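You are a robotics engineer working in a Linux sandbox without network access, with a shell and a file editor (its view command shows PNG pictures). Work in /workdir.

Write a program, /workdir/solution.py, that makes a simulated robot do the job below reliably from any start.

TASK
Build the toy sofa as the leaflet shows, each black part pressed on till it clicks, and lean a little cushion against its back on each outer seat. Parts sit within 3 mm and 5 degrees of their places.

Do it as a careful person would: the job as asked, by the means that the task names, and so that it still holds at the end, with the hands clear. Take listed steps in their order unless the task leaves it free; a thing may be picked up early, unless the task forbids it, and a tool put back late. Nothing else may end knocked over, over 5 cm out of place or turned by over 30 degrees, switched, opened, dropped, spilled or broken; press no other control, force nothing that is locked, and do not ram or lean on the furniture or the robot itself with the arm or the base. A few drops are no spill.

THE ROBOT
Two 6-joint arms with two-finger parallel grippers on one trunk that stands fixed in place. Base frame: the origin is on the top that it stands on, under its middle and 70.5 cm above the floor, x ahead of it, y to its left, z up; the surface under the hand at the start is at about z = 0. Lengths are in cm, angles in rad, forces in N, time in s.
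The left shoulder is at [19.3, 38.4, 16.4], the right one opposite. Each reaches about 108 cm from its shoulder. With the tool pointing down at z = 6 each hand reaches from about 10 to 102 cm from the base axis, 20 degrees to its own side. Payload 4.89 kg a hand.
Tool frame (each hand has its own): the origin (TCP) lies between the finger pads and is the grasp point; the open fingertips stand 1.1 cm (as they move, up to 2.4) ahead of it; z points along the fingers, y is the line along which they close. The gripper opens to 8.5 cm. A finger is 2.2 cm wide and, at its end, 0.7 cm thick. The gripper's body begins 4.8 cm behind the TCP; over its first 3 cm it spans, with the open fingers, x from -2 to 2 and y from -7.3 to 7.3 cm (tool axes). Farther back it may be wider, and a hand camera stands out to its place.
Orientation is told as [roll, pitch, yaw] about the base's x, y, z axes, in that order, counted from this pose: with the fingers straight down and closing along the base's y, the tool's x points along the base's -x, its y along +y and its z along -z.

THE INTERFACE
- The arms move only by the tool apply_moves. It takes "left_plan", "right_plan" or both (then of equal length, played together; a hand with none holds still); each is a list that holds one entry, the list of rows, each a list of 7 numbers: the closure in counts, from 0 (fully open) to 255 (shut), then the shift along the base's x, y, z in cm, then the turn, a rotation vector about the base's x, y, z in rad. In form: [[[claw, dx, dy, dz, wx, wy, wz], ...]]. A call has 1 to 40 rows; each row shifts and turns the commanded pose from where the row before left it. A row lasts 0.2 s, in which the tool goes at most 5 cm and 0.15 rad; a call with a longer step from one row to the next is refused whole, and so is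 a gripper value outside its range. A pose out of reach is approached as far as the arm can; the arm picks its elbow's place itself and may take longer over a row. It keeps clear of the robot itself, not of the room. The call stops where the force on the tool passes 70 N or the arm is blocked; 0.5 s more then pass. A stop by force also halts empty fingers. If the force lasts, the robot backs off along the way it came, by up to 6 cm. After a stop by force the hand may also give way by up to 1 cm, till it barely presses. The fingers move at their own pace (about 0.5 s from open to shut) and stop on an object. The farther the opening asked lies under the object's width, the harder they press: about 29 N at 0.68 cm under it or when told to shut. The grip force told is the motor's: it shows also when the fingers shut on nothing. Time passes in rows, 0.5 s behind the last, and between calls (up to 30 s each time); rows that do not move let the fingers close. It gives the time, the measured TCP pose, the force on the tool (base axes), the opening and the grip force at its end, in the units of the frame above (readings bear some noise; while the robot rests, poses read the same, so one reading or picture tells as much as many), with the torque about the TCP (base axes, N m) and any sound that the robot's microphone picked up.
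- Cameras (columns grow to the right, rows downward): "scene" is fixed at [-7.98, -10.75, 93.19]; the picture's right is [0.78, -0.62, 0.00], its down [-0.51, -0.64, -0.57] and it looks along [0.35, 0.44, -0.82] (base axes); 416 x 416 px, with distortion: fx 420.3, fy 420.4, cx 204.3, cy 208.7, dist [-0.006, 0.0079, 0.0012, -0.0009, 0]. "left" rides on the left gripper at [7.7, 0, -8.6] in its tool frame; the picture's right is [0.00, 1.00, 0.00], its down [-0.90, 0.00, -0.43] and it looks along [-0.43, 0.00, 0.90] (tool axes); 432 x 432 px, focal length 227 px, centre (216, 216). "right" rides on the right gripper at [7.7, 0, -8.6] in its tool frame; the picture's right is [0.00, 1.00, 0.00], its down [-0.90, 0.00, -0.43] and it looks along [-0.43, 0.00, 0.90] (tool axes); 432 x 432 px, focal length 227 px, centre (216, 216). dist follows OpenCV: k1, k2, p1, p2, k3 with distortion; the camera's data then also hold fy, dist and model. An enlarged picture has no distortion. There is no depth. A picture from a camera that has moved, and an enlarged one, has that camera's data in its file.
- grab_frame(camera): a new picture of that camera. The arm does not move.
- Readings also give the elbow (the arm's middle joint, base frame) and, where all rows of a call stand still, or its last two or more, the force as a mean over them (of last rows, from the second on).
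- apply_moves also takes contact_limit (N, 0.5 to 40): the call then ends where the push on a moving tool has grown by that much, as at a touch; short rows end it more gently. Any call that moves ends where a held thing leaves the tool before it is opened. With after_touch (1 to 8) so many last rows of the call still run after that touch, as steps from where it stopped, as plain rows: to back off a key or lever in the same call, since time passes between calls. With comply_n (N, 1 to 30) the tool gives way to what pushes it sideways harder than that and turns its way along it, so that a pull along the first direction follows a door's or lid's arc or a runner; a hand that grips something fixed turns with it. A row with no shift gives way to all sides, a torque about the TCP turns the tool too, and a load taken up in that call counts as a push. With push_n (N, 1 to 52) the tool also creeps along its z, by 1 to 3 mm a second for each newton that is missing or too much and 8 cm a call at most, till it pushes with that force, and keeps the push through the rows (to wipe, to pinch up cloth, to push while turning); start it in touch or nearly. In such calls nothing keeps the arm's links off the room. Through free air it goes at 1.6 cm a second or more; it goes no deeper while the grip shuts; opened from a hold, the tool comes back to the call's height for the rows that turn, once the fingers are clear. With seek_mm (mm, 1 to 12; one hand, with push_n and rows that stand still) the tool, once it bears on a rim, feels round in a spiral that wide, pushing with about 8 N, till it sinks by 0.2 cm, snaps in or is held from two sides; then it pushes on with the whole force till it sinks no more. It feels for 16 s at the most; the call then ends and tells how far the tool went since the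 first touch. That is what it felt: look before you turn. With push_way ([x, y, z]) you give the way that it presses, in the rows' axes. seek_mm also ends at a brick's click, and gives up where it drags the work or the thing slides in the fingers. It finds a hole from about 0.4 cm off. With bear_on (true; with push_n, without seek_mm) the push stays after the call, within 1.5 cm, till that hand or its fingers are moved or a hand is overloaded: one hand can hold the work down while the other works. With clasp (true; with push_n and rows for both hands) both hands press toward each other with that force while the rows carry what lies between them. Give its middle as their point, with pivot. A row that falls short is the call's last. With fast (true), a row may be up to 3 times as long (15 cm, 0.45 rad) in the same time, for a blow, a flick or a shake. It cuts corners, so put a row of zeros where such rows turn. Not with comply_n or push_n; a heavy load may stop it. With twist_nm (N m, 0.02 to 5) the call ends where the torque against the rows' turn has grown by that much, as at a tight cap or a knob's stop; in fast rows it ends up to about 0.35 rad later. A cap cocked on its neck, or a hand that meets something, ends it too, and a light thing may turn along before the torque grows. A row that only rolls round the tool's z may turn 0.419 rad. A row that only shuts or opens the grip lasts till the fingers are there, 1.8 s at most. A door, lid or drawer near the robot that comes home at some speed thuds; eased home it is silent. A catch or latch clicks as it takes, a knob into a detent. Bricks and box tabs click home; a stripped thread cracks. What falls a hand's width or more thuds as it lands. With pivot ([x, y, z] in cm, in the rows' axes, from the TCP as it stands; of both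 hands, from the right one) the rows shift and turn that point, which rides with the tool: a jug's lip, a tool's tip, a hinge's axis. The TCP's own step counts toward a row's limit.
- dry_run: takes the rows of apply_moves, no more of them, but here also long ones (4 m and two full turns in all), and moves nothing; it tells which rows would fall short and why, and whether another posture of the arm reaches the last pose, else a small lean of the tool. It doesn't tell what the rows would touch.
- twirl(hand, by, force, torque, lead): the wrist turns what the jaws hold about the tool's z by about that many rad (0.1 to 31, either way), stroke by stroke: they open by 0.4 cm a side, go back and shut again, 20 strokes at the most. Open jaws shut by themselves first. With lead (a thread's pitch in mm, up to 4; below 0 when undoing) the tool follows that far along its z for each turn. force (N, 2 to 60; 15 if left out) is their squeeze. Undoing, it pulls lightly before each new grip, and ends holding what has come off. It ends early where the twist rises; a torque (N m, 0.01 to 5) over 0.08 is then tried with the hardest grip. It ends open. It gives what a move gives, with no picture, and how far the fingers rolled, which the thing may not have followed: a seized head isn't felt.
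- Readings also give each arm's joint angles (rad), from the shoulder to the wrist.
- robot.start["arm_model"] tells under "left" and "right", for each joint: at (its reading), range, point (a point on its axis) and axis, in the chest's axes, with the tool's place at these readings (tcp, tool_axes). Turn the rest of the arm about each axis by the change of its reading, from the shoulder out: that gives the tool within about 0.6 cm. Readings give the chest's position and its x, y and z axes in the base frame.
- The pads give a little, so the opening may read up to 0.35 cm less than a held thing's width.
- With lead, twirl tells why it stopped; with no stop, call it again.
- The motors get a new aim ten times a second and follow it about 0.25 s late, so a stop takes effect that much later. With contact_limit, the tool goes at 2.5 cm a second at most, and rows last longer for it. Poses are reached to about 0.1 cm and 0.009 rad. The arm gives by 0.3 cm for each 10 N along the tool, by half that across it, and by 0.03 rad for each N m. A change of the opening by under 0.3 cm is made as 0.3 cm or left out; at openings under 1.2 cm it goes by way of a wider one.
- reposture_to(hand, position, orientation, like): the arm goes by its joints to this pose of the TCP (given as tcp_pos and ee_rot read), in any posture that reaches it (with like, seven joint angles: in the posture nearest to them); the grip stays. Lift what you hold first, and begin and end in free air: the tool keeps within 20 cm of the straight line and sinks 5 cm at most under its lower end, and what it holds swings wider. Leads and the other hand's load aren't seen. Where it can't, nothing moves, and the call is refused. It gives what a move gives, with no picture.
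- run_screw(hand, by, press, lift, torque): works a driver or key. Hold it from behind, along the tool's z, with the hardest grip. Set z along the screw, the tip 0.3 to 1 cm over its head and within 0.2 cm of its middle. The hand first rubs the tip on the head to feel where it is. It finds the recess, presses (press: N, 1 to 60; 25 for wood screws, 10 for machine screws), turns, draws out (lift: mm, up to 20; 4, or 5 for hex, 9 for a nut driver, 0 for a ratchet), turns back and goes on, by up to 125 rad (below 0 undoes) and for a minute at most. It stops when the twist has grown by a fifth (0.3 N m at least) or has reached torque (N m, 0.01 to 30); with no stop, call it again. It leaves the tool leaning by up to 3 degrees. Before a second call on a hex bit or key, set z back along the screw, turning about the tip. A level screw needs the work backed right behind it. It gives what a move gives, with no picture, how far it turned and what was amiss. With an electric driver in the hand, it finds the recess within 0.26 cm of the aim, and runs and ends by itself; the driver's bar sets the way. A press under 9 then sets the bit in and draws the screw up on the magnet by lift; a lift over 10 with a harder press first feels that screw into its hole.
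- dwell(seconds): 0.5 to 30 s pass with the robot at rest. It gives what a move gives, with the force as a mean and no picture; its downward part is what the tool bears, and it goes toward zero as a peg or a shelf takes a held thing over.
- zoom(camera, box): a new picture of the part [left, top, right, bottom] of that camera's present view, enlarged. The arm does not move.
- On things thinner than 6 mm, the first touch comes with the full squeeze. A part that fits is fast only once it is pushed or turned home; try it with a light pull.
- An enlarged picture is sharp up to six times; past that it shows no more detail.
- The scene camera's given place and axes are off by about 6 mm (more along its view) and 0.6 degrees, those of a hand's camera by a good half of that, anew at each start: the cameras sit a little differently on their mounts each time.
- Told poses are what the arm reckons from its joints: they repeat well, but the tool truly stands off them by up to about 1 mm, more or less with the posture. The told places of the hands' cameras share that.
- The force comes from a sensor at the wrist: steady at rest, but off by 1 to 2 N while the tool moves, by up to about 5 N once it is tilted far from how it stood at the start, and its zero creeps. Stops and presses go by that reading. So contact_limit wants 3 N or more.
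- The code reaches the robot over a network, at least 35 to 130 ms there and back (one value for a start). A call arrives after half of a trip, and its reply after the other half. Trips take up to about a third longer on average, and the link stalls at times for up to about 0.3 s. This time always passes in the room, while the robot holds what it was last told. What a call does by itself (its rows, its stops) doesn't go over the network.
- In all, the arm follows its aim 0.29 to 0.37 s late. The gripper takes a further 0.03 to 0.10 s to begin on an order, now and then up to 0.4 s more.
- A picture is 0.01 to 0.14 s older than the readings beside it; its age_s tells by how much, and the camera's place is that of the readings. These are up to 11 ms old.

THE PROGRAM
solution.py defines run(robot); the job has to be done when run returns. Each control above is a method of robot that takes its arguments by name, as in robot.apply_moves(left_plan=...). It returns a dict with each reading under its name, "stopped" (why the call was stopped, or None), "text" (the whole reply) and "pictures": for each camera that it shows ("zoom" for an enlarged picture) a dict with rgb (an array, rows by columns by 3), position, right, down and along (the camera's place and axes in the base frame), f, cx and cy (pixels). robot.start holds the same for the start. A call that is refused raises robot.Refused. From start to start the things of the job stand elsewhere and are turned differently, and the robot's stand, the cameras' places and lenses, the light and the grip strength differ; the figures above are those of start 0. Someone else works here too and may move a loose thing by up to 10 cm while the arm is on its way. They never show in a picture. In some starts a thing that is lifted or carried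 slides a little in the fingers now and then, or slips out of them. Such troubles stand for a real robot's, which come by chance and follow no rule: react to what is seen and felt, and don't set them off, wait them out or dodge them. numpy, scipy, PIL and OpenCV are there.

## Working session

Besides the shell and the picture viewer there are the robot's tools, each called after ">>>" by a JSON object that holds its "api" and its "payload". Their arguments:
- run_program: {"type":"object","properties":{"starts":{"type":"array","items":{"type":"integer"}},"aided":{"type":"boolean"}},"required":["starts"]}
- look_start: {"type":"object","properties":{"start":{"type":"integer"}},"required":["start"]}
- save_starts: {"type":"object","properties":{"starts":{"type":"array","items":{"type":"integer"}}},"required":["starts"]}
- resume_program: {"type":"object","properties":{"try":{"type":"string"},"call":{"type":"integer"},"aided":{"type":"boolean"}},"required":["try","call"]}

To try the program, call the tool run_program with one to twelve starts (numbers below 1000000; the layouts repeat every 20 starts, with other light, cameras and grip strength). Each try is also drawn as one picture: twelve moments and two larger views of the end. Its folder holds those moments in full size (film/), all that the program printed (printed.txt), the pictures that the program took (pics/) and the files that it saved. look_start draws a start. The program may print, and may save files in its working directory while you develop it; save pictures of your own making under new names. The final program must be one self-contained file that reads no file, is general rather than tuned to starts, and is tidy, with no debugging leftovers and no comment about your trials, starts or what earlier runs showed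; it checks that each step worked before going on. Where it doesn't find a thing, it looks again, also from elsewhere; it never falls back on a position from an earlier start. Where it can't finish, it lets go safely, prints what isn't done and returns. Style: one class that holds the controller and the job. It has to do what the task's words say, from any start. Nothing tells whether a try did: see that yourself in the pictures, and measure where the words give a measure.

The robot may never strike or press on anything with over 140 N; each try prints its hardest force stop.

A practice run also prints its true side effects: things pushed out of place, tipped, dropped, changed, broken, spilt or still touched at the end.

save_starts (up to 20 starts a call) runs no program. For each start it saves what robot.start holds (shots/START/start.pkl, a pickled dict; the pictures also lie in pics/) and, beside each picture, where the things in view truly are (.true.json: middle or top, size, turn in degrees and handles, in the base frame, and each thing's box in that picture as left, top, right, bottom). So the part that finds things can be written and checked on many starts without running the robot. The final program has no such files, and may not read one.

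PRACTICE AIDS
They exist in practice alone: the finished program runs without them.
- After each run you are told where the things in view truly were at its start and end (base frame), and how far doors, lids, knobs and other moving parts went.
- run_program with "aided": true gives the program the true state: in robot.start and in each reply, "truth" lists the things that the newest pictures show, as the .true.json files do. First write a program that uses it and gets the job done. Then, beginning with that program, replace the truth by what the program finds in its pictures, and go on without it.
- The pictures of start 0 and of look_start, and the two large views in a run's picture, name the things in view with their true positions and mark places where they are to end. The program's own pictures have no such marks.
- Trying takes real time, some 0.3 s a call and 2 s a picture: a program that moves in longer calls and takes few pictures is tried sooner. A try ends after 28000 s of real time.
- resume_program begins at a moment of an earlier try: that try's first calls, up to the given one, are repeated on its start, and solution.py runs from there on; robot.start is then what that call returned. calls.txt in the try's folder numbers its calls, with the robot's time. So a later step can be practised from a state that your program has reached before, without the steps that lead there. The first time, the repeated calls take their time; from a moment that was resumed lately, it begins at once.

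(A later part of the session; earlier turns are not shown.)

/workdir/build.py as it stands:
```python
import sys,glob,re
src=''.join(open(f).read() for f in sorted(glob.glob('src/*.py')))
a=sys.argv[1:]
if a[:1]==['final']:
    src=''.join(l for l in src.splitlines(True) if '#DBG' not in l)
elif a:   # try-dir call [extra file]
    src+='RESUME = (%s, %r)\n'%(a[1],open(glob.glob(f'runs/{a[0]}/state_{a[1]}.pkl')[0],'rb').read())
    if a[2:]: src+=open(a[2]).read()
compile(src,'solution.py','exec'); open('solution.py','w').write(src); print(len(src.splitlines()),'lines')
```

```bash
cd /workdir && cat src/e_job.py
```

```text
    # ------------------------------------------------------------ the frame

    def frame_corners(self):
        return np.vstack([carry(place, CORNERS * (half + 0.8)) for place, half in boxes_of(self.frame)])

    def find_frame(self):
        """Looks over the table from high up till the frame shows."""
        views = []
        for hand, x, y in (("left", 30, 35), ("right", 32, 12), ("right", 32, -12), ("right", 44, 8),
                           ("left", 40, 30), ("right", 24, 2), ("right", 44, -16)):
            if self.travel(hand, facing_down((x, y, 38), pitch=0.1)):
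                views.append(self.picture(hand))
            if len(views) < 3:
                continue
            frame = make_thing(FRAME, resting(FRAME, 2))
            found = sweep(frame, views, grid((12, -25), (52, 62), 0.6), np.arange(44) * np.pi / 44, probe=0.55)
            log("frame search", [(round(s, 2), p[:2, 3]) for s, p in found[:2]])  #DBG
            if found and found[0][0] > (0.8 if len(views) < 6 else 0.7):
                self.frame = make_thing(FRAME, found[0][1])
                self.left_end = max(self.left_end, self.frame.pose[1, 3] + 38)
                self.mark_zone()
                return
        raise RuntimeError("the frame was not found")

    def place_frame(self, views, within):
        """Finds the frame anew, in any turn, within some distance of where it was; whether it showed."""
        centre = self.frame.pose[:2, 3]
        others = self.others(self.frame) if not self.held else bodies_of([self.held.part])
        yaws = np.arange(0, 2 * np.pi if self.frame.riders else np.pi, np.pi / 48)
        found = sweep(self.frame, views, grid(centre - within, centre + within, 0.5), yaws, others, probe=0.45)
        results = []
        for (_, place), turn in itertools.product(found[:2], (0, np.pi)):
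            trial = make_thing(FRAME, place @ flat_pose(0, 0, 0, turn))
            trial.riders = self.frame.riders
            results.append(fit(trial, views, (1, 1, 0.4, 0.01, 0.01, 0.1), others, reach=0.8))
        log("place frame", [round(s, 2) for s, _ in found[:2]], [round(r.share, 2) for r in results])  #DBG
        best = max(results, key=lambda result: result.share, default=None)
        if best is None or best.share < 0.6:
            return False
        self.frame.pose = flat_pose(*best.pose[:2, 3], FRAME.level, yaw_of(best.pose))
        return True

    def calibrate(self, hand):
        """Measures how a hand's camera sits on its mount, from pictures of the frame from four sides."""
        self.park(other_hand(hand), self.frame_corners())
        views, first = [], yaw_of(self.tool(hand) @ pose(rotation=FINGERS_DOWN))
        for quarter, distance, end in ((0, 32, 0), (1, 18, 1), (2, 28, 0), (3, 18, -1)):
            yaw = first + quarter * np.pi / 2
            points = carry(self.frame.pose, CORNERS * ((4.5, 5.5, 1) if end else (14, 8, 1)) + (7.5 * end, 0, 0))
            view = self.look(hand, points, distance, -0.3 * np.array([np.cos(yaw), np.sin(yaw)]), facing_down(UP, yaw))
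            if view is None:
                continue
            views.append(view)
            if len(views) == 1 and not self.place_frame(views, 3 if not self.mount[other_hand(hand)].any() else 1.5):
                break
            result = fit(self.frame, views, (1, 1, 0.02, 0.002, 0.002, 0.1), reach=0.9, mount=self.mount[hand])
            self.frame.pose = flat_pose(*result.pose[:2, 3], FRAME.level, yaw_of(result.pose))
            log("calib", hand, result.share, result.pose[:3, 3], np.degrees(yaw_of(result.pose)), self.mount[hand][:3], np.degrees(self.mount[hand][3:]))  #DBG
        shares = [fit(self.frame, [view], [1e-3] * 6, reach=0.2).share for view in views]
        log("calib shares", shares)  #DBG
        if len(views) < 2 or min(shares) < 0.5:
            self.mount[hand][:] = 0
            raise RuntimeError(f"the {hand} camera's pictures of the frame do not agree")

    def check_frame(self, view):
        """Measures the frame in a picture; None if too little of it shows, else whether it is about where it was."""
        others = self.others(self.frame)
        result = fit(self.frame, [view], (0.4, 0.4, 0.03, 0.003, 0.003, 0.04), others, reach=0.6)
        log("check frame", result.count, round(result.share, 2), (result.pose - self.frame.pose)[:3, 3], np.degrees(apart(result.pose, self.frame.pose)[1]))  #DBG
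        if result.count < 45:
            return None
        if result.share > 0.6:
            self.frame.pose = flat_pose(*result.pose[:2, 3], FRAME.level, yaw_of(result.pose))
        return result.share > 0.6

    def measure_frame(self, hand, like=None):
        """Measures where the frame is now; if it has been moved, looks for it."""
        view = self.look(hand, self.frame_corners(), 27, like=like)
        if view is not None and self.check_frame(view):
            return
        for slant in ((0, 0), (-0.3, 0.2), (0.2, -0.3)):
            view = self.look(hand, carry(self.frame.pose, CORNERS * (20, 17, 1)), 42, slant)
            if view is not None and self.place_frame([view], 12):
                self.mark_zone()
                view = self.look(hand, self.frame_corners(), 27, like=like)
                if view is not None and self.check_frame(view):
                    return
        raise RuntimeError("the frame does not show where it was")

    # ------------------------------------------------------------ loose parts and trays

    def wanted(self, kind):
        """How many parts of a kind should lie loose."""
        return PARTS[kind.name].count - sum(rider.kind is kind for rider, _ in self.frame.riders)

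    def candidates(self, kind):
        """The likeliest loose parts of a kind."""
        return sorted((thing for thing in self.loose if thing.kind is kind), key=rank, reverse=True)[:self.wanted(kind)]

    def floor_under(self, position):
        """The level of what a loose part would lie on at this position, and how unsure that is."""
        def covers(place, half):
            return (np.abs(carry(inverse(place), position)) < half)[:2].all()

        if covers(self.frame.pose, FRAME.half):
            on_seat = any(kind is SEAT and covers(place, SEAT.half + 0.5) for kind, place in bodies_of([self.frame]))
            return FRAME.level + PLATE_TOP + (2 * SEAT.half[2] if on_seat else 0.6), 0.6
        if any(covers(tray.pose, tray.kind.half) for tray in self.trays):
            return TRAY_FLOOR, 0.03
        return (0.0, 0.03) if len(self.trays) == 2 else (TRAY_FLOOR, 0.1)

    def take_stock(self, views, centre, reach):
        """Brings the list of loose parts up to date with what the views show round the centre."""
        spots = grid(centre[:2] - reach, centre[:2] + reach, 0.3)
        spots = spots[shown(views, np.c_[spots, np.full(len(spots), 2.0)])]
        kinds = [entry.kind for entry in PARTS.values() if self.wanted(entry.kind)]
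        built = bodies_of([self.frame])
        found = find_parts(views, spots, kinds, built)
        on_sofa = box_distance(np.c_[spots, np.full(len(spots), FRAME.level)], [(self.frame.pose, FRAME.half)]) < 0
        found += find_parts(views, spots[on_sofa], kinds, built, floor=3.5)
        found = sorted([thing for thing in found if thing.score > 0.45], key=rank, reverse=True)
        rivals = [[other for other in found[:k] if overlap(thing, other)] for k, thing in enumerate(found)]
        found = [thing for thing, better in zip(found, rivals) if len(better) < 3 and all(
            rank(other) < rank(thing) + 0.2 for other in better)]
        for thing in found:
            settle(thing, views, built, self.floor_under)
        unseen = [thing for thing in self.loose if (np.abs(thing.pose[:2, 3] - centre[:2]) > reach - 0.5).any()
                  or shown(views, carry(thing.pose, CORNERS * thing.kind.half)).mean() < 0.8]
        self.loose, fixed = [], [make_thing(kind, place) for kind, place in built]
        sure = [thing for thing in found if thing.score > thing.kind.finish.sure]
        for thing in sorted(sure + unseen, key=rank, reverse=True):
            if not any(overlap(thing, other) for other in self.loose + fixed):
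                self.loose.append(thing)
        log("stock", centre[:2], *["%s%d(%.1f,%.1f,%.1f)%.2f" % (t.kind.name[:2], np.abs(t.pose[2, :3]).argmax(), *t.pose[:3, 3], t.score) for t in self.loose])  #DBG

    def find_tray(self, kind, views, contents, guess):
        """Finds a tray round the parts that are likely to lie in it; looks again if the views do not show it."""
        before = [tray.pose[:3, 3] for tray in self.trays if tray.kind is kind]
        places = before or [thing.pose[:3, 3] for part in contents for thing in self.candidates(part)] + [guess]
        centre, tray = np.median(places, 0), make_thing(kind, resting(kind, 2))
        for reach, slant in ((8, None), (13, (0, 0)), (13, (-0.3, 0))):
            if slant is not None:
                view = self.look_with_any(centre + CORNERS * (20, 17, 0), 38, slant)
                views = views + ([view] if view is not None else [])
            spots = grid(centre[:2] - reach, centre[:2] + reach, 0.3)
            found = sweep(tray, views, spots, np.arange(100) * np.pi / 100, self.others(None))
            log("tray", [(round(s, 2), p[:2, 3], np.degrees(yaw_of(p))) for s, p in found[:2]])  #DBG
            if found and found[0][0] > 0.25:
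                place = max(found, key=lambda entry: entry[0] + 0.15 * sum(
                    np.linalg.norm(entry[1][:3, 3] - old) < 1 for old in before))[1]
                rails = sum((inverse(place) @ thing.pose)[0, 3] for thing in self.candidates(CUSHION)) + place[0, 0]
                tray.pose = place @ flat_pose(0, 0, 0, np.pi * (rails < 0))
                self.trays = [other for other in self.trays if other.kind is not kind] + [tray]
                self.left_end = max(self.left_end, carry(tray.pose, CORNERS * kind.half)[:, 1].max())
                return

    def survey(self):
        """Looks at the table on both sides of the frame."""
        views, centres = [], np.array([[31, -22, 1], [22, 29, 1]]) + self.frame.pose[:3, 3] * (0, 1, 0)
        for centre, reach in zip(centres, ((20, 15), (22, 21))):
            for slant in ((-0.25, 0.15), (0.2, -0.2)):
                view = self.look_with_any(centre + CORNERS * (*reach, 0), 40, slant)
                views += [view] if view is not None else []
            if views:
                self.take_stock(views, centre, np.array(reach) + 4)
        self.find_tray(LONG_TRAY, views, [SEAT, CUSHION], centres[0])
        self.find_tray(WIDE_TRAY, views, [BACK, ROLL], centres[1])
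        self.search(np.array([12, self.frame.pose[1, 3] + 20, 0]), [entry.kind for entry in PARTS.values()], views)

    def search(self, near, kinds, views=()):
        """Looks over the table, from a place outward, till no part of these kinds is missing."""
        cells = grid((-7, self.frame.pose[1, 3] - 36), (50, self.left_end + 7), 3)
        cells = np.c_[cells, np.full(len(cells), 2.0)]
        bases = np.array([shoulder_of(hand) for hand in HANDS] + [UP])[:, :2]
        cells = cells[np.linalg.norm(cells[:, None, :2] - bases, axis=2).min(1) > 9]
        views = list(views)
        for _ in range(14):
            self.mark_zone()
            if views:
                cells = cells[~shown(views, cells[:, None] + ring(0, 4, 6)[0]).all(1)]
            if not len(cells) or all(len(self.candidates(kind)) >= self.wanted(kind) for kind in kinds):
                return
            cell = cells[np.linalg.norm(cells - near, axis=1).argmin()]
            distances = np.linalg.norm(cells - cell, axis=1)
            centre = cells[distances < 10].mean(0)
            cells = cells[distances > 5]
            log("search for", [k.name for k in kinds if len(self.candidates(k)) < self.wanted(k)], centre)  #DBG
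            view = self.look_with_any(centre + CORNERS * (15, 15, 0), 36)
            if view is not None:
                views.append(view)
                self.take_stock([view], centre, np.array([17, 17]))

    def find_top(self, part, views):
        """Turns a part's pose so that its z points to its top; looks from the sides if that or its lean is unsure."""
        level = [axis for axis in np.argsort(part.kind.half) if abs(part.pose[2, axis]) < 0.7]
        across = unit(part.pose[:2, 2 if 2 in level else level[0]])
        plain = not part.kind.holes or part.kind is BACK and 2 not in level
        odd, others = self.wary or part.score < 0.82, self.others(part)
        for side in (0.6, -0.6):
            if odd or not plain and right_way_up(part, views, others)[1] < 0.5:
                view = self.look_with_any(carry(part.pose, CORNERS * (part.kind.half + 2)), 30, side * across)
                views = views + ([view] if view is not None else [])
        if odd and len(views) > 1:
            settle(part, views, others, self.floor_under, all_round=True)
        part.pose = right_way_up(part, views, others)[0]
        proof = right_way_up(part, views, others)[1]  #DBG
        log("inspected", part.kind.name, part.pose[:3, 3], "top", part.pose[:3, 2], "x", part.pose[:3, 0], "proof", proof, "score", part.score)  #DBG

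    def inspect(self, kind, near=None):
        """A loose part of this kind, measured from close by; the one next to a place if that is given."""
        for slant in ((0, 0), (0, 0), (0.2, 0.1), (-0.2, -0.1), (0, 0.2)):
            if len(self.candidates(kind)) < (1 if near is None else self.wanted(kind)):
                self.search(self.frame.pose[:3, 3] if near is None else near, [kind])
            choices = self.candidates(kind)
            if not choices:
                break
            guess = min(choices, key=lambda thing: 0 if near is None else np.linalg.norm(thing.pose[:3, 3] - near))
            near = guess.pose[:3, 3]
            view = self.look_with_any(carry(guess.pose, CORNERS * (kind.half + 3)), 22 + kind.half.max(), slant)
            self.loose = [thing for thing in self.loose if thing is not guess]
            if view is None:
                continue
            self.take_stock([view], near, np.array([6, 6]))
            for part in self.loose:
                if part.kind is kind and np.linalg.norm(part.pose[:3, 3] - near) < 2:
                    self.mark_zone()
                    self.find_top(part, [view])
                    return part
        raise RuntimeError(f"no loose {kind.name} was found")

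    # ------------------------------------------------------------ choosing a grasp

    def strain(self, hand, tools):
        """How awkward each of these poses is for an arm, the more so if it has failed there; inf if out of reach."""
        angles = all_joints(hand, tools)
        costs = np.maximum(np.abs(angles[:, [2, 4]] - (1.7, 1.57)) - 0.6, 0).sum(1)
        costs += 0.03 * np.abs(angles - self.joints(hand)).sum(1) + self.curtain_cost(hand, angles)
        tries = sum(np.abs((tools - tried) * (1, 1, 1, 0.15)).max((1, 2)) < 0.35 for tried in self.tried[hand])
< truncated lines 240-368 >
...down((-away * BACK_ASIDE, 0, BACK.half[2] - 1.2), np.pi * (away < 0))
        places = np.array([place for place in self.free_places(part)
                           if self.is_clear(taker, [place @ grasp], width + PLAY, boxes, other=MAST)])
        if not len(places):
            raise RuntimeError("there is no room to stand the back up")
        place = places[self.strain(taker, places @ grasp).argmin()]
        meetings = np.array([flat_pose(x, y, 24, yaw) @ pose(rotation=spin((lean, 0, 0))) for x, y, yaw, lean in
                             itertools.product((26, 34), (-10, 0, 10), np.arange(12) * np.pi / 6, (0.8, -0.8))])
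        gives, takes = meetings @ inverse(in_tool), meetings @ grasp
        costs = self.strain(giver, gives) + self.strain(taker, takes) + np.where(tilt_of(gives) < STEEPEST, 0, np.inf)
        self.park(taker, meetings[:, :3, 3])
        if not any(self.is_clear(taker, [takes[k], backed(takes[k], HOVER)], width + 3, boxes,
                                 other=self.body(giver, joints_for(giver, gives[k]))) and self.travel(giver, gives[k])
                   for k in np.argsort(costs)[:min(30, np.isfinite(costs).sum())]):
            raise RuntimeError("the hands find no place to meet")
        self.measure_hold()
        self.opening[taker] = width + 3
        log("meet", part.pose[:3, 3], part.pose[:3, 0], self.now[giver + "_wrist_force"], self.now[giver + "_wrist_torque"])  #DBG
        if not self.travel(taker, backed(part.pose @ grasp, HOVER), [part.pose @ grasp]):
            raise RuntimeError("the second hand does not get to the back")
        self.grip(taker, part, grasp, width)
        self.held.origin = place
        self.set_opening(giver, FULL_OPENING)
        self.move(giver, backed(self.tool(giver), HOVER))
        self.park(giver, [part.pose[:3, 3], place[:3, 3]])
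        self.set_down(place)
        return place[:3, 3]

    def check_hold(self):
        if self.width(self.held.hand) < self.held.width - 0.6:
            raise RuntimeError(f"the {self.held.part.kind.name} slipped out of the fingers")

    def measure_hold(self):
        """Measures in a picture how the part sits between the fingers, since it may have slid."""
        held = self.held
        tool, others = self.tool(held.hand), self.others(held.part)
        view = self.picture(held.hand, carry(held.part.pose, CORNERS * (held.part.kind.half + 1)))
        self.check_hold()
        held.part.pose = tool @ held.gripped
        down = unit(tool[2, 1] * tool[:3, 1] - UP)
        axes = np.stack([np.cross(tool[:3, 1], down), tool[:3, 1], down], 1)
        firm, slid = (fit(held.part, [view], (aside, 0.08, sag, 0.01, pitch, 0.01), others, reach, axes)
                      for aside, sag, pitch, reach in ((0.12, 0.2, 0.012, 0.35), (0.2, 0.7, 0.025, 1.0)))
        if slid.share > max(firm.share + 0.15, 0.7):
            held.in_tool = held.gripped = inverse(tool) @ slid.pose
        elif firm.share > 0.5:
            held.in_tool = inverse(tool) @ firm.pose
        held.part.pose = tool @ held.in_tool
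        log("in hand", firm.count, round(firm.share, 2), round(slid.share, 2), (held.in_tool - held.first)[:3, 3], np.degrees(apart(held.in_tool, held.first)[1]), self.width(held.hand))  #DBG

    def height_over(self, target):
        return (self.held.part.pose - target)[2, 3]

    def lift(self):
        self.move(self.held.hand, shifted(self.tool(self.held.hand), LIFT * UP), step=1.0)
        self.check_hold()

    def lower(self, target, limit=5.0, beyond=0.3):
        """Lowers the held part to its target till it touches; gives how far above the target it is then."""
        hand, goal = self.held.hand, target @ inverse(self.held.in_tool)
        self.move(hand, shifted(goal, 1.8 * UP), rest=2)
        self.follow(hand, line(self.tool(hand), shifted(goal, -beyond * UP), 0.2), rest=1, contact_limit=limit)
        self.check_hold()
        log("lowered", (self.tool(hand) - goal)[:3, 3], self.now[hand + "_wrist_force"], self.now["stopped"])  #DBG
        return self.height_over(target)

    def let_go(self):
        """Opens the fingers a little and draws them back."""
        held, self.held = self.held, None
        self.set_opening(held.hand, held.width + PLAY)
        self.move(held.hand, backed(self.tool(held.hand), HOVER - 1), step=1.0)

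    def carry_over(self, target):
        hand = self.held.hand
        if not self.travel(hand, shifted(target @ inverse(self.held.in_tool), LIFT * UP)):
            raise RuntimeError(f"no way was found to carry the {self.held.part.kind.name}")
        self.check_hold()

    def set_down(self, target):
        """Sets the held part down in a tray or on the table."""
        part = self.held.part
        self.carry_over(target)
        self.measure_hold()
        if self.lower(target, 4.0, 0.8) > 0.7:
            raise RuntimeError(f"something lies where the {part.kind.name} was to be set down")
        self.let_go()
        part.pose = target
        self.loose.append(part)

    def bring(self, seat):
        """Brings the held part over its seat on the frame, measuring both on the way; gives its target."""
        hand = self.held.hand
        self.measure_frame(hand, like=self.frame.pose @ seat @ inverse(self.held.in_tool))
        self.measure_hold()
        for _ in range(3):
            self.carry_over(self.frame.pose @ seat)
            self.measure_hold()
            before = self.frame.pose
            if self.check_frame(self.picture(hand, self.frame_corners())) is False:
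                self.measure_frame(hand)
            elif apart(self.frame.pose @ seat, before @ seat)[0] < 0.6:
                return self.frame.pose @ seat
        raise RuntimeError("the frame does not hold still")

    def press(self, hand, part, seat):
        """Presses on a part with the shut fingers till it clicks."""
        target = self.frame.pose @ seat
        top = carry(target, (0, 0, part.kind.half[2]))
        self.opening[hand] = 0.0
        for x in part.kind.press_at:
            spot = top + x * target[:3, 0]
            tools = [facing_down(UP, yaw_of(target) + quarter * np.pi / 2, pitch)
                     for pitch in (0, 0.2, -0.2) for quarter in range(4)]
            tools = [pose(spot - tip_reach(0) * tool[:3, 2], tool[:3, :3]) for tool in tools]
            tools.sort(key=lambda tool: apart(tool, self.tool(hand))[1] + 8 * tilt_of(tool))
            if not any(self.is_clear(hand, [shifted(tool, 0.3 * UP)], 0, self.obstacles())
                       and self.travel(hand, shifted(tool, 3.5 * UP), [tool]) for tool in tools):
                continue
            start = self.tool(hand)
            self.follow(hand, line(start, shifted(start, -4.0 * UP), 0.3), contact_limit=5)
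            log("press touch", self.tool(hand)[2, 3] - start[2, 3] + 3.5)  #DBG
            for force in (15, 25, 35, 45, 52):
                if "snap" not in self.heard:
                    self.follow(hand, [], rest=5, push_n=force, push_way=[0, 0, -1])
                    log("press", force, self.tool(hand)[2, 3] - start[2, 3] + 3.5, self.now[hand + "_wrist_force"], self.heard)  #DBG
            self.move(hand, start, step=1.0)
            if "snap" in self.heard:
                return True
        return False

    def push_on(self, seat):
        """Sets the held black part on its pegs and presses it home."""
        part, hand = self.held.part, self.held.hand
        target = self.bring(seat)
        outward = unit((target - self.frame.pose @ pose((*SEAT_PEGS[1], 0)))[:3, 3] * (1, 1, 0))
        if part.kind in (ARM, BACK):    # these come down close beside the parts that are on already
            self.move(hand, shifted(self.tool(hand), 0.6 * outward))
        self.heard = ""
        if 0.6 < self.lower(target, 8.0) < 2.0:
            self.follow(hand, [], rest=4, push_n=15, push_way=[0, 0, -1], seek_mm=5)
            log("seek", (self.tool(hand) @ self.held.in_tool - target)[:3, 3], [l[:200] for l in self.now["text"].splitlines() if "since" in l or "first touch" in l])  #DBG
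        if "snap" not in self.heard and self.height_over(target) < 0.7:
            self.follow(hand, [], rest=4, push_n=18, push_way=[0, 0, -1])
            log("pushed", (self.tool(hand) @ self.held.in_tool - target)[:3, 3], self.now[hand + "_wrist_force"])  #DBG
        if "snap" not in self.heard and not -1.0 < self.height_over(target) < 0.7:
            raise RuntimeError(f"the {part.kind.name} does not go onto its pegs")
        self.let_go()
        self.frame.riders.append((part, seat))
        clicked = False
        try:
            clicked = "snap" in self.heard or self.press(hand, part, seat)
        finally:
            if not clicked:
                self.loose.append(self.frame.riders.pop()[0])
        if not clicked:
            raise RuntimeError(f"the {part.kind.name} did not click")

    def lean_on(self, seat, way):
        """Stands the held cushion against the back, in the given way, from which it settles into its seat."""
        part, hand = self.held.part, self.held.hand
        for _ in range(3):
            if self.lower(self.bring(way), 3.0) < 0.6:
                self.let_go()
                self.frame.riders.append((part, seat))
                return self.check_cushions(hand)
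            self.lift()
        raise RuntimeError("the cushion does not come down onto its seat")

    def check_cushions(self, hand):
        """Looks whether the cushions lean in their places; one that does not counts as loose again."""
        self.measure_frame(hand)
        view = self.look(hand, self.frame_corners(), 24, -0.5 * self.frame.pose[:2, 1])
        view = self.picture(hand, self.frame_corners()) if view is None else view
        for rider, seat in [entry for entry in self.frame.riders if entry[0].kind is CUSHION]:
            rider.pose = self.frame.pose @ seat
            others = [body for body in bodies_of([self.frame]) if body[0] is not CUSHION]
            result = fit(rider, [view], (0.4, 0.3, 0.1, 0.1, 0.1, 0.1), others, reach=0.7)
            shift, turn = apart(result.pose, rider.pose)
            log("cushion", result.count, result.share, (inverse(self.frame.pose) @ result.pose)[:3, 3], "lean", np.degrees(levelled(result.pose)[1]), shift, np.degrees(turn))  #DBG
            if result.share < 0.55 or shift > 0.5 or turn > 0.2:
                self.frame.riders = [entry for entry in self.frame.riders if entry[0] is not rider]
                self.loose.append(rider)

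    # ------------------------------------------------------------ the job

    def withdraw(self, hand):
        """Draws an empty hand back from whatever it is close to."""
        if self.now[hand + "_finger_force"] > 5 and self.width(hand) > 0.5:
            self.set_opening(hand, self.width(hand) + PLAY)
        if self.tool(hand)[2, 3] < 14 or apart(*map(self.tool, HANDS))[0] < 16:
            self.follow(hand, line(self.tool(hand), backed(self.tool(hand), 4.0), 1.0), rest=1, contact_limit=20)

    def free_hands(self):
        """After a mishap: puts a held part back and draws the hands back; gives where that part should be."""
        held = self.held
        if held:
            self.withdraw(other_hand(held.hand))
            try:
                self.check_hold()
                self.lift()
                self.set_down(held.origin)
            except self.mishaps:
                tool = self.tool(held.hand)
                if self.held and self.width(held.hand) > held.width - 0.6:
                    self.follow(held.hand, line(tool, shifted(tool, -tool[2, 3] * UP), 0.5), contact_limit=4)
                self.held = None
        for hand in HANDS:
            self.withdraw(hand)
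        return held.part.pose[:3, 3] if held else None

    def get_bearings(self):
        """Finds the frame, the trays and the loose parts, and measures the cameras' mounts on the way."""
        if self.frame and self.frame.riders:
            self.measure_frame(HANDS[int(self.frame.pose[1, 3] > 15)])
        else:
            self.find_frame()
        for hand in HANDS:
            if not self.mount[hand].any():
                self.calibrate(hand)
        self.survey()

    def open_steps(self):
        taken = [seat for _, seat in self.frame.riders] if self.frame else []
        return [step for step in STEPS if not any(seat is other for seat in step.seats for other in taken)]

    def do_step(self, step, near):
        """Takes a part to its seat, or to a tray if it has to be turned first; gives its place if it stays loose."""
        self.slack = 0.0
        part = self.inspect(step.kind, near)
        if part.kind is BACK and part.pose[2, 2] < 0.6:
            return self.stand_up(part)
        ways = step.seats + step.askew
        targets = [self.frame.pose @ way for way in ways]
        plan = self.take(part, targets)
        for seat, way, target in zip(itertools.cycle(step.seats), ways, targets):
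            if target is plan.target:
                return self.lean_on(seat, way) if step.kind is CUSHION else self.push_on(seat)
        self.set_down(plan.target)
        return plan.target[:3, 3]

    def work(self):
        """Goes through the steps in their order; after mishaps it takes its bearings anew."""
        near, lost, tries = None, True, collections.Counter()
        near, lost = resumed_at(self)  #DBG
        while self.open_steps():
            step = self.open_steps()[0]
            if step.name not in tries:
                self.tried = {hand: [] for hand in HANDS}
            tries[step.name] += 1
            if tries[step.name] > 10:
                return
            try:
                if lost:
                    self.get_bearings()
                    lost = False
                checkpoint(self, step.name, near)  #DBG
                near, self.wary = self.do_step(step, near), False
            except self.mishaps as mishap:
                print(f"Trying the {step.name} anew: {mishap}.")
                log("MISHAP", str(mishap)[:200], "" if type(mishap) is RuntimeError else traceback.format_exc())  #DBG
                if _D.strict: raise  #DBG
                near, self.wary = self.free_hands(), True
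                lost = lost or tries[step.name] % 3 == 0

    def build(self):
        try:
            for hand in HANDS:
                tool = self.tool(hand)
                if RESUME: break  #DBG
                self.follow(hand, line(tool, shifted(tool, (-3, 0, max(38 - tool[2, 3], 0)))), rest=1)
            self.work()
        finally:
            undone = ", ".join(step.name for step in self.open_steps())
            print(f"Not done: {undone}." if undone else "The sofa is built.")
            log("RESULT", undone or "built")  #DBG
            self.free_hands()
            for hand in HANDS if self.frame else ():
                self.park(hand, self.frame_corners())


def run(robot):
    return debug_run(robot)  #DBG
    SofaBuilder(robot).build()
```

```bash
cd /workdir && sed -n 236,372p src/e_job.py; python3 build.py && awk 'length>120 && !/#DBG/' solution.py | head
```

```text
        angles = all_joints(hand, tools)
        costs = np.maximum(np.abs(angles[:, [2, 4]] - (1.7, 1.57)) - 0.6, 0).sum(1)
        costs += 0.03 * np.abs(angles - self.joints(hand)).sum(1) + self.curtain_cost(hand, angles)
        tries = sum(np.abs((tools - tried) * (1, 1, 1, 0.15)).max((1, 2)) < 0.35 for tried in self.tried[hand])
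        return np.where(np.isnan(costs), np.inf, costs + np.maximum(tries - 1, 0))

    def grasp_table(self, part, places):
        """The cost of having a part at each of the places, in each hand, by each grasp."""
        known, boxes = grasps(part.kind.name), self.obstacles(part)
        table = np.full((len(places), len(HANDS), len(known.tools)), np.inf, np.float32)
        for row, place in zip(table, places):
            costs = known.costs / 2 + grasp_costs(part.kind, place, boxes)
            free = np.isfinite(costs)
            for cells, hand in zip(row, HANDS):
                cells[free] = costs[free] + self.strain(hand, place @ known.tools[free])
        return table

    def free_places(self, part):
        """Poses in which a part could be set down, upright or lying, where the trays have the most room."""
        boxes = [box for box in self.obstacles(part) if box[0][2, 3] + box[1][2] > TRAY_FLOOR + 0.2]
        spots = np.vstack([carry(tray.pose, np.c_[grid((-8, -4.5), (9, 5), 1.5), np.zeros(84)]) for tray in self.trays]
                          + [np.zeros((0, 3))]) * (1, 1, 0)
        rotations = [] if part.kind is CUSHION else [np.eye(3)]
        if part.kind is CUSHION or part.kind is not BACK and part.pose[2, 2] < 0.7:
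            rotations += [resting(part.kind, part.kind.half[:2].argmin())[:3, :3]]
            rotations += [spin((np.pi, 0, 0)) @ rotations[-1]]
        filling, places = box_spheres(part.kind.half), []
        for rotation, yaw in itertools.product(rotations, np.arange(12) * np.pi / 6) if len(spots) else ():
            place = flat_pose(0, 0, TRAY_FLOOR + height_of(part.kind, rotation), yaw) @ pose(rotation=rotation)
            gaps = (box_distance(spots[:, None] + carry(place, filling[:, :3]), boxes) - filling[:, 3]).min(1)
            room = np.where(gaps > 1, np.minimum(box_distance(spots + 2 * UP, boxes), 7), 0)
            for _ in range(3):
                if room.max() > 0:
                    places.append(shifted(place, spots[room.argmax()]))
                    room = np.minimum(room, 0.7 * np.linalg.norm(spots - spots[room.argmax()], axis=1))
        return places

    def plans(self, part, targets):
        """Ways to take a part to one of the targets, or to a place where it is taken anew; the best first."""
        known, boxes = grasps(part.kind.name), self.obstacles(part)
        places, stops = [part.pose] + targets, self.free_places(part)
        table = self.grasp_table(part, places)
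        table[1:] *= 1.8

        @functools.cache
        def resting_arm(hand, stop):
            tools = self.parking_places(hand, [part.pose[:3, 3], stop])
            return self.body(hand, joints_for(hand, tools[0]) if tools else None)

        @functools.cache
        def has_room(place, side, grasp):
            tool = places[place] @ known.tools[grasp]
            tools = [tool, backed(tool, 1.5), backed(tool, 3.5), backed(tool, HOVER), shifted(tool, LIFT * UP)]
            other = resting_arm(HANDS[1 - side], tuple(places[place][:3, 3].round()))
            return self.is_clear(HANDS[side], tools, known.widths[grasp] + PLAY, boxes, other=other)

        routed = 0
        for _ in range(400):
            legs, cost = cheapest_legs(table, len(targets))
            if stops and cost > 2 * LEG_COST + 3:
                table, places, stops = np.vstack([table, self.grasp_table(part, stops)]), places + stops, []
                continue
            if not legs or routed == 16:
                return
            ends = [(place, side, grasp) for *both, side, grasp in legs for place in both]
            blocked = next((end for end in ends if not has_room(*end)), None)
            place, side, grasp = blocked or ends[1]
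            table[place, side, known.families == known.families[grasp]] = np.inf
            if blocked:
                continue
            table[0, side, known.families == known.families[grasp]] += 0.3
            routed += 1
            plan = Record(hand=HANDS[side], target=places[place], grasp=known.tools[grasp], width=known.widths[grasp])
            plan.cost = cost; plan.legs = len(legs)  #DBG
            take, leave = part.pose @ plan.grasp, plan.target @ plan.grasp
            ways = self.routes(plan.hand, joints_for(plan.hand, shifted(take, LIFT * UP)), shifted(leave, LIFT * UP),
                               plan.width, boxes, Record(part=part, in_tool=inverse(plan.grasp)),
                               resting_arm(HANDS[1 - side], tuple(plan.target[:3, 3].round())))
            for way in itertools.islice(ways, 1):
                plan.onward = [take, shifted(take, LIFT * UP)] + way + [leave]
                yield plan

    # ------------------------------------------------------------ taking and leaving parts

    def approach(self, part, targets):
        """Brings a hand over a part, with narrower margins if there is no other way; gives the plan."""
        for self.slack in (0.0, SLACK):
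            for plan in self.plans(part, targets):
                self.park(other_hand(plan.hand), [part.pose[:3, 3], plan.target[:3, 3]])
                self.opening[plan.hand] = min(plan.width + 3, FULL_OPENING)
                if self.travel(plan.hand, backed(part.pose @ plan.grasp, HOVER), plan.onward):
                    return plan
        raise RuntimeError(f"no way was found to take the {part.kind.name}")

    def grip(self, hand, part, grasp, width):
        """With the hand over a part: measures it once more, goes round it and shuts the fingers."""
        view = self.picture(hand, carry(part.pose, CORNERS * (part.kind.half + 1.5)))
        result = fit(part, [view], (0.3, 0.3, 0.05, 0.01, 0.01, 0.05), self.others(part), reach=0.5)
        log("hover", result.count, result.share, (result.pose - part.pose)[:3, 3], np.degrees(apart(result.pose, part.pose)[1]))  #DBG
        if result.share < 0.5:
            raise RuntimeError(f"the {part.kind.name} is no longer where it was")
        goal = result.pose @ grasp
        self.opening[hand] = min(width + PLAY, FULL_OPENING)
        self.move(hand, backed(goal, 4.0), rest=2)
        stopped = self.follow(hand, line(self.tool(hand), goal, 0.5), rest=1, contact_limit=7)
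        if stopped and apart(self.tool(hand), goal)[0] > 0.35:
            raise RuntimeError(f"the fingers touched something before they were round the {part.kind.name}")
        self.set_opening(hand, max(width - 1.0, 0))
        log("gripped", self.width(hand), self.now[hand + "_finger_force"], self.now[hand + "_wrist_force"], (self.tool(hand) - goal)[:3, 3])  #DBG
        if not -0.55 < self.width(hand) - width < 0.3:
            raise RuntimeError(f"the fingers did not close on the {part.kind.name} as planned")
        in_tool = inverse(self.tool(hand)) @ result.pose
        self.held = Record(part=part, hand=hand, width=self.width(hand), origin=result.pose, gripped=in_tool,
                           in_tool=in_tool)
        self.held.first = in_tool  #DBG
        self.loose = [thing for thing in self.loose if thing is not part]

    def take(self, part, targets):
        """Picks a part up for one of the targets or for a place on the way; gives the plan."""
        plan = self.approach(part, targets)
        log("plan", plan.hand, "cost", plan.cost, "width", plan.width, "grasp", plan.grasp[:3, 3], plan.grasp[:3, 2], "tilts", tilt_of(part.pose @ plan.grasp), tilt_of(plan.target @ plan.grasp), "to", plan.target[:3, 3])  #DBG
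        self.tried[plan.hand] += [part.pose @ plan.grasp, plan.target @ plan.grasp]
        self.grip(plan.hand, part, plan.grasp, plan.width)
        self.lift()
        return plan

    def stand_up(self, part):
        """Stands a lying back up in a tray: one hand lifts it by its edges, and the other one takes it by its faces."""
        self.take(part, [part.pose])
        giver, taker, boxes = self.held.hand, other_hand(self.held.hand), self.obstacles()
        in_tool, width = self.held.in_tool, 2 * BACK.half[1]
        away = np.sign(inverse(in_tool)[0, 3])
        grasp = facing_down((-away * BACK_ASIDE, 0, BACK.half[2] - 1.2), np.pi * (away < 0))
        places = np.array([place for place in self.free_places(part)
                           if self.is_clear(taker, [place @ grasp], width + PLAY, boxes, other=MAST)])
        if not len(places):
            raise RuntimeError("there is no room to stand the back up")
1820 lines
```

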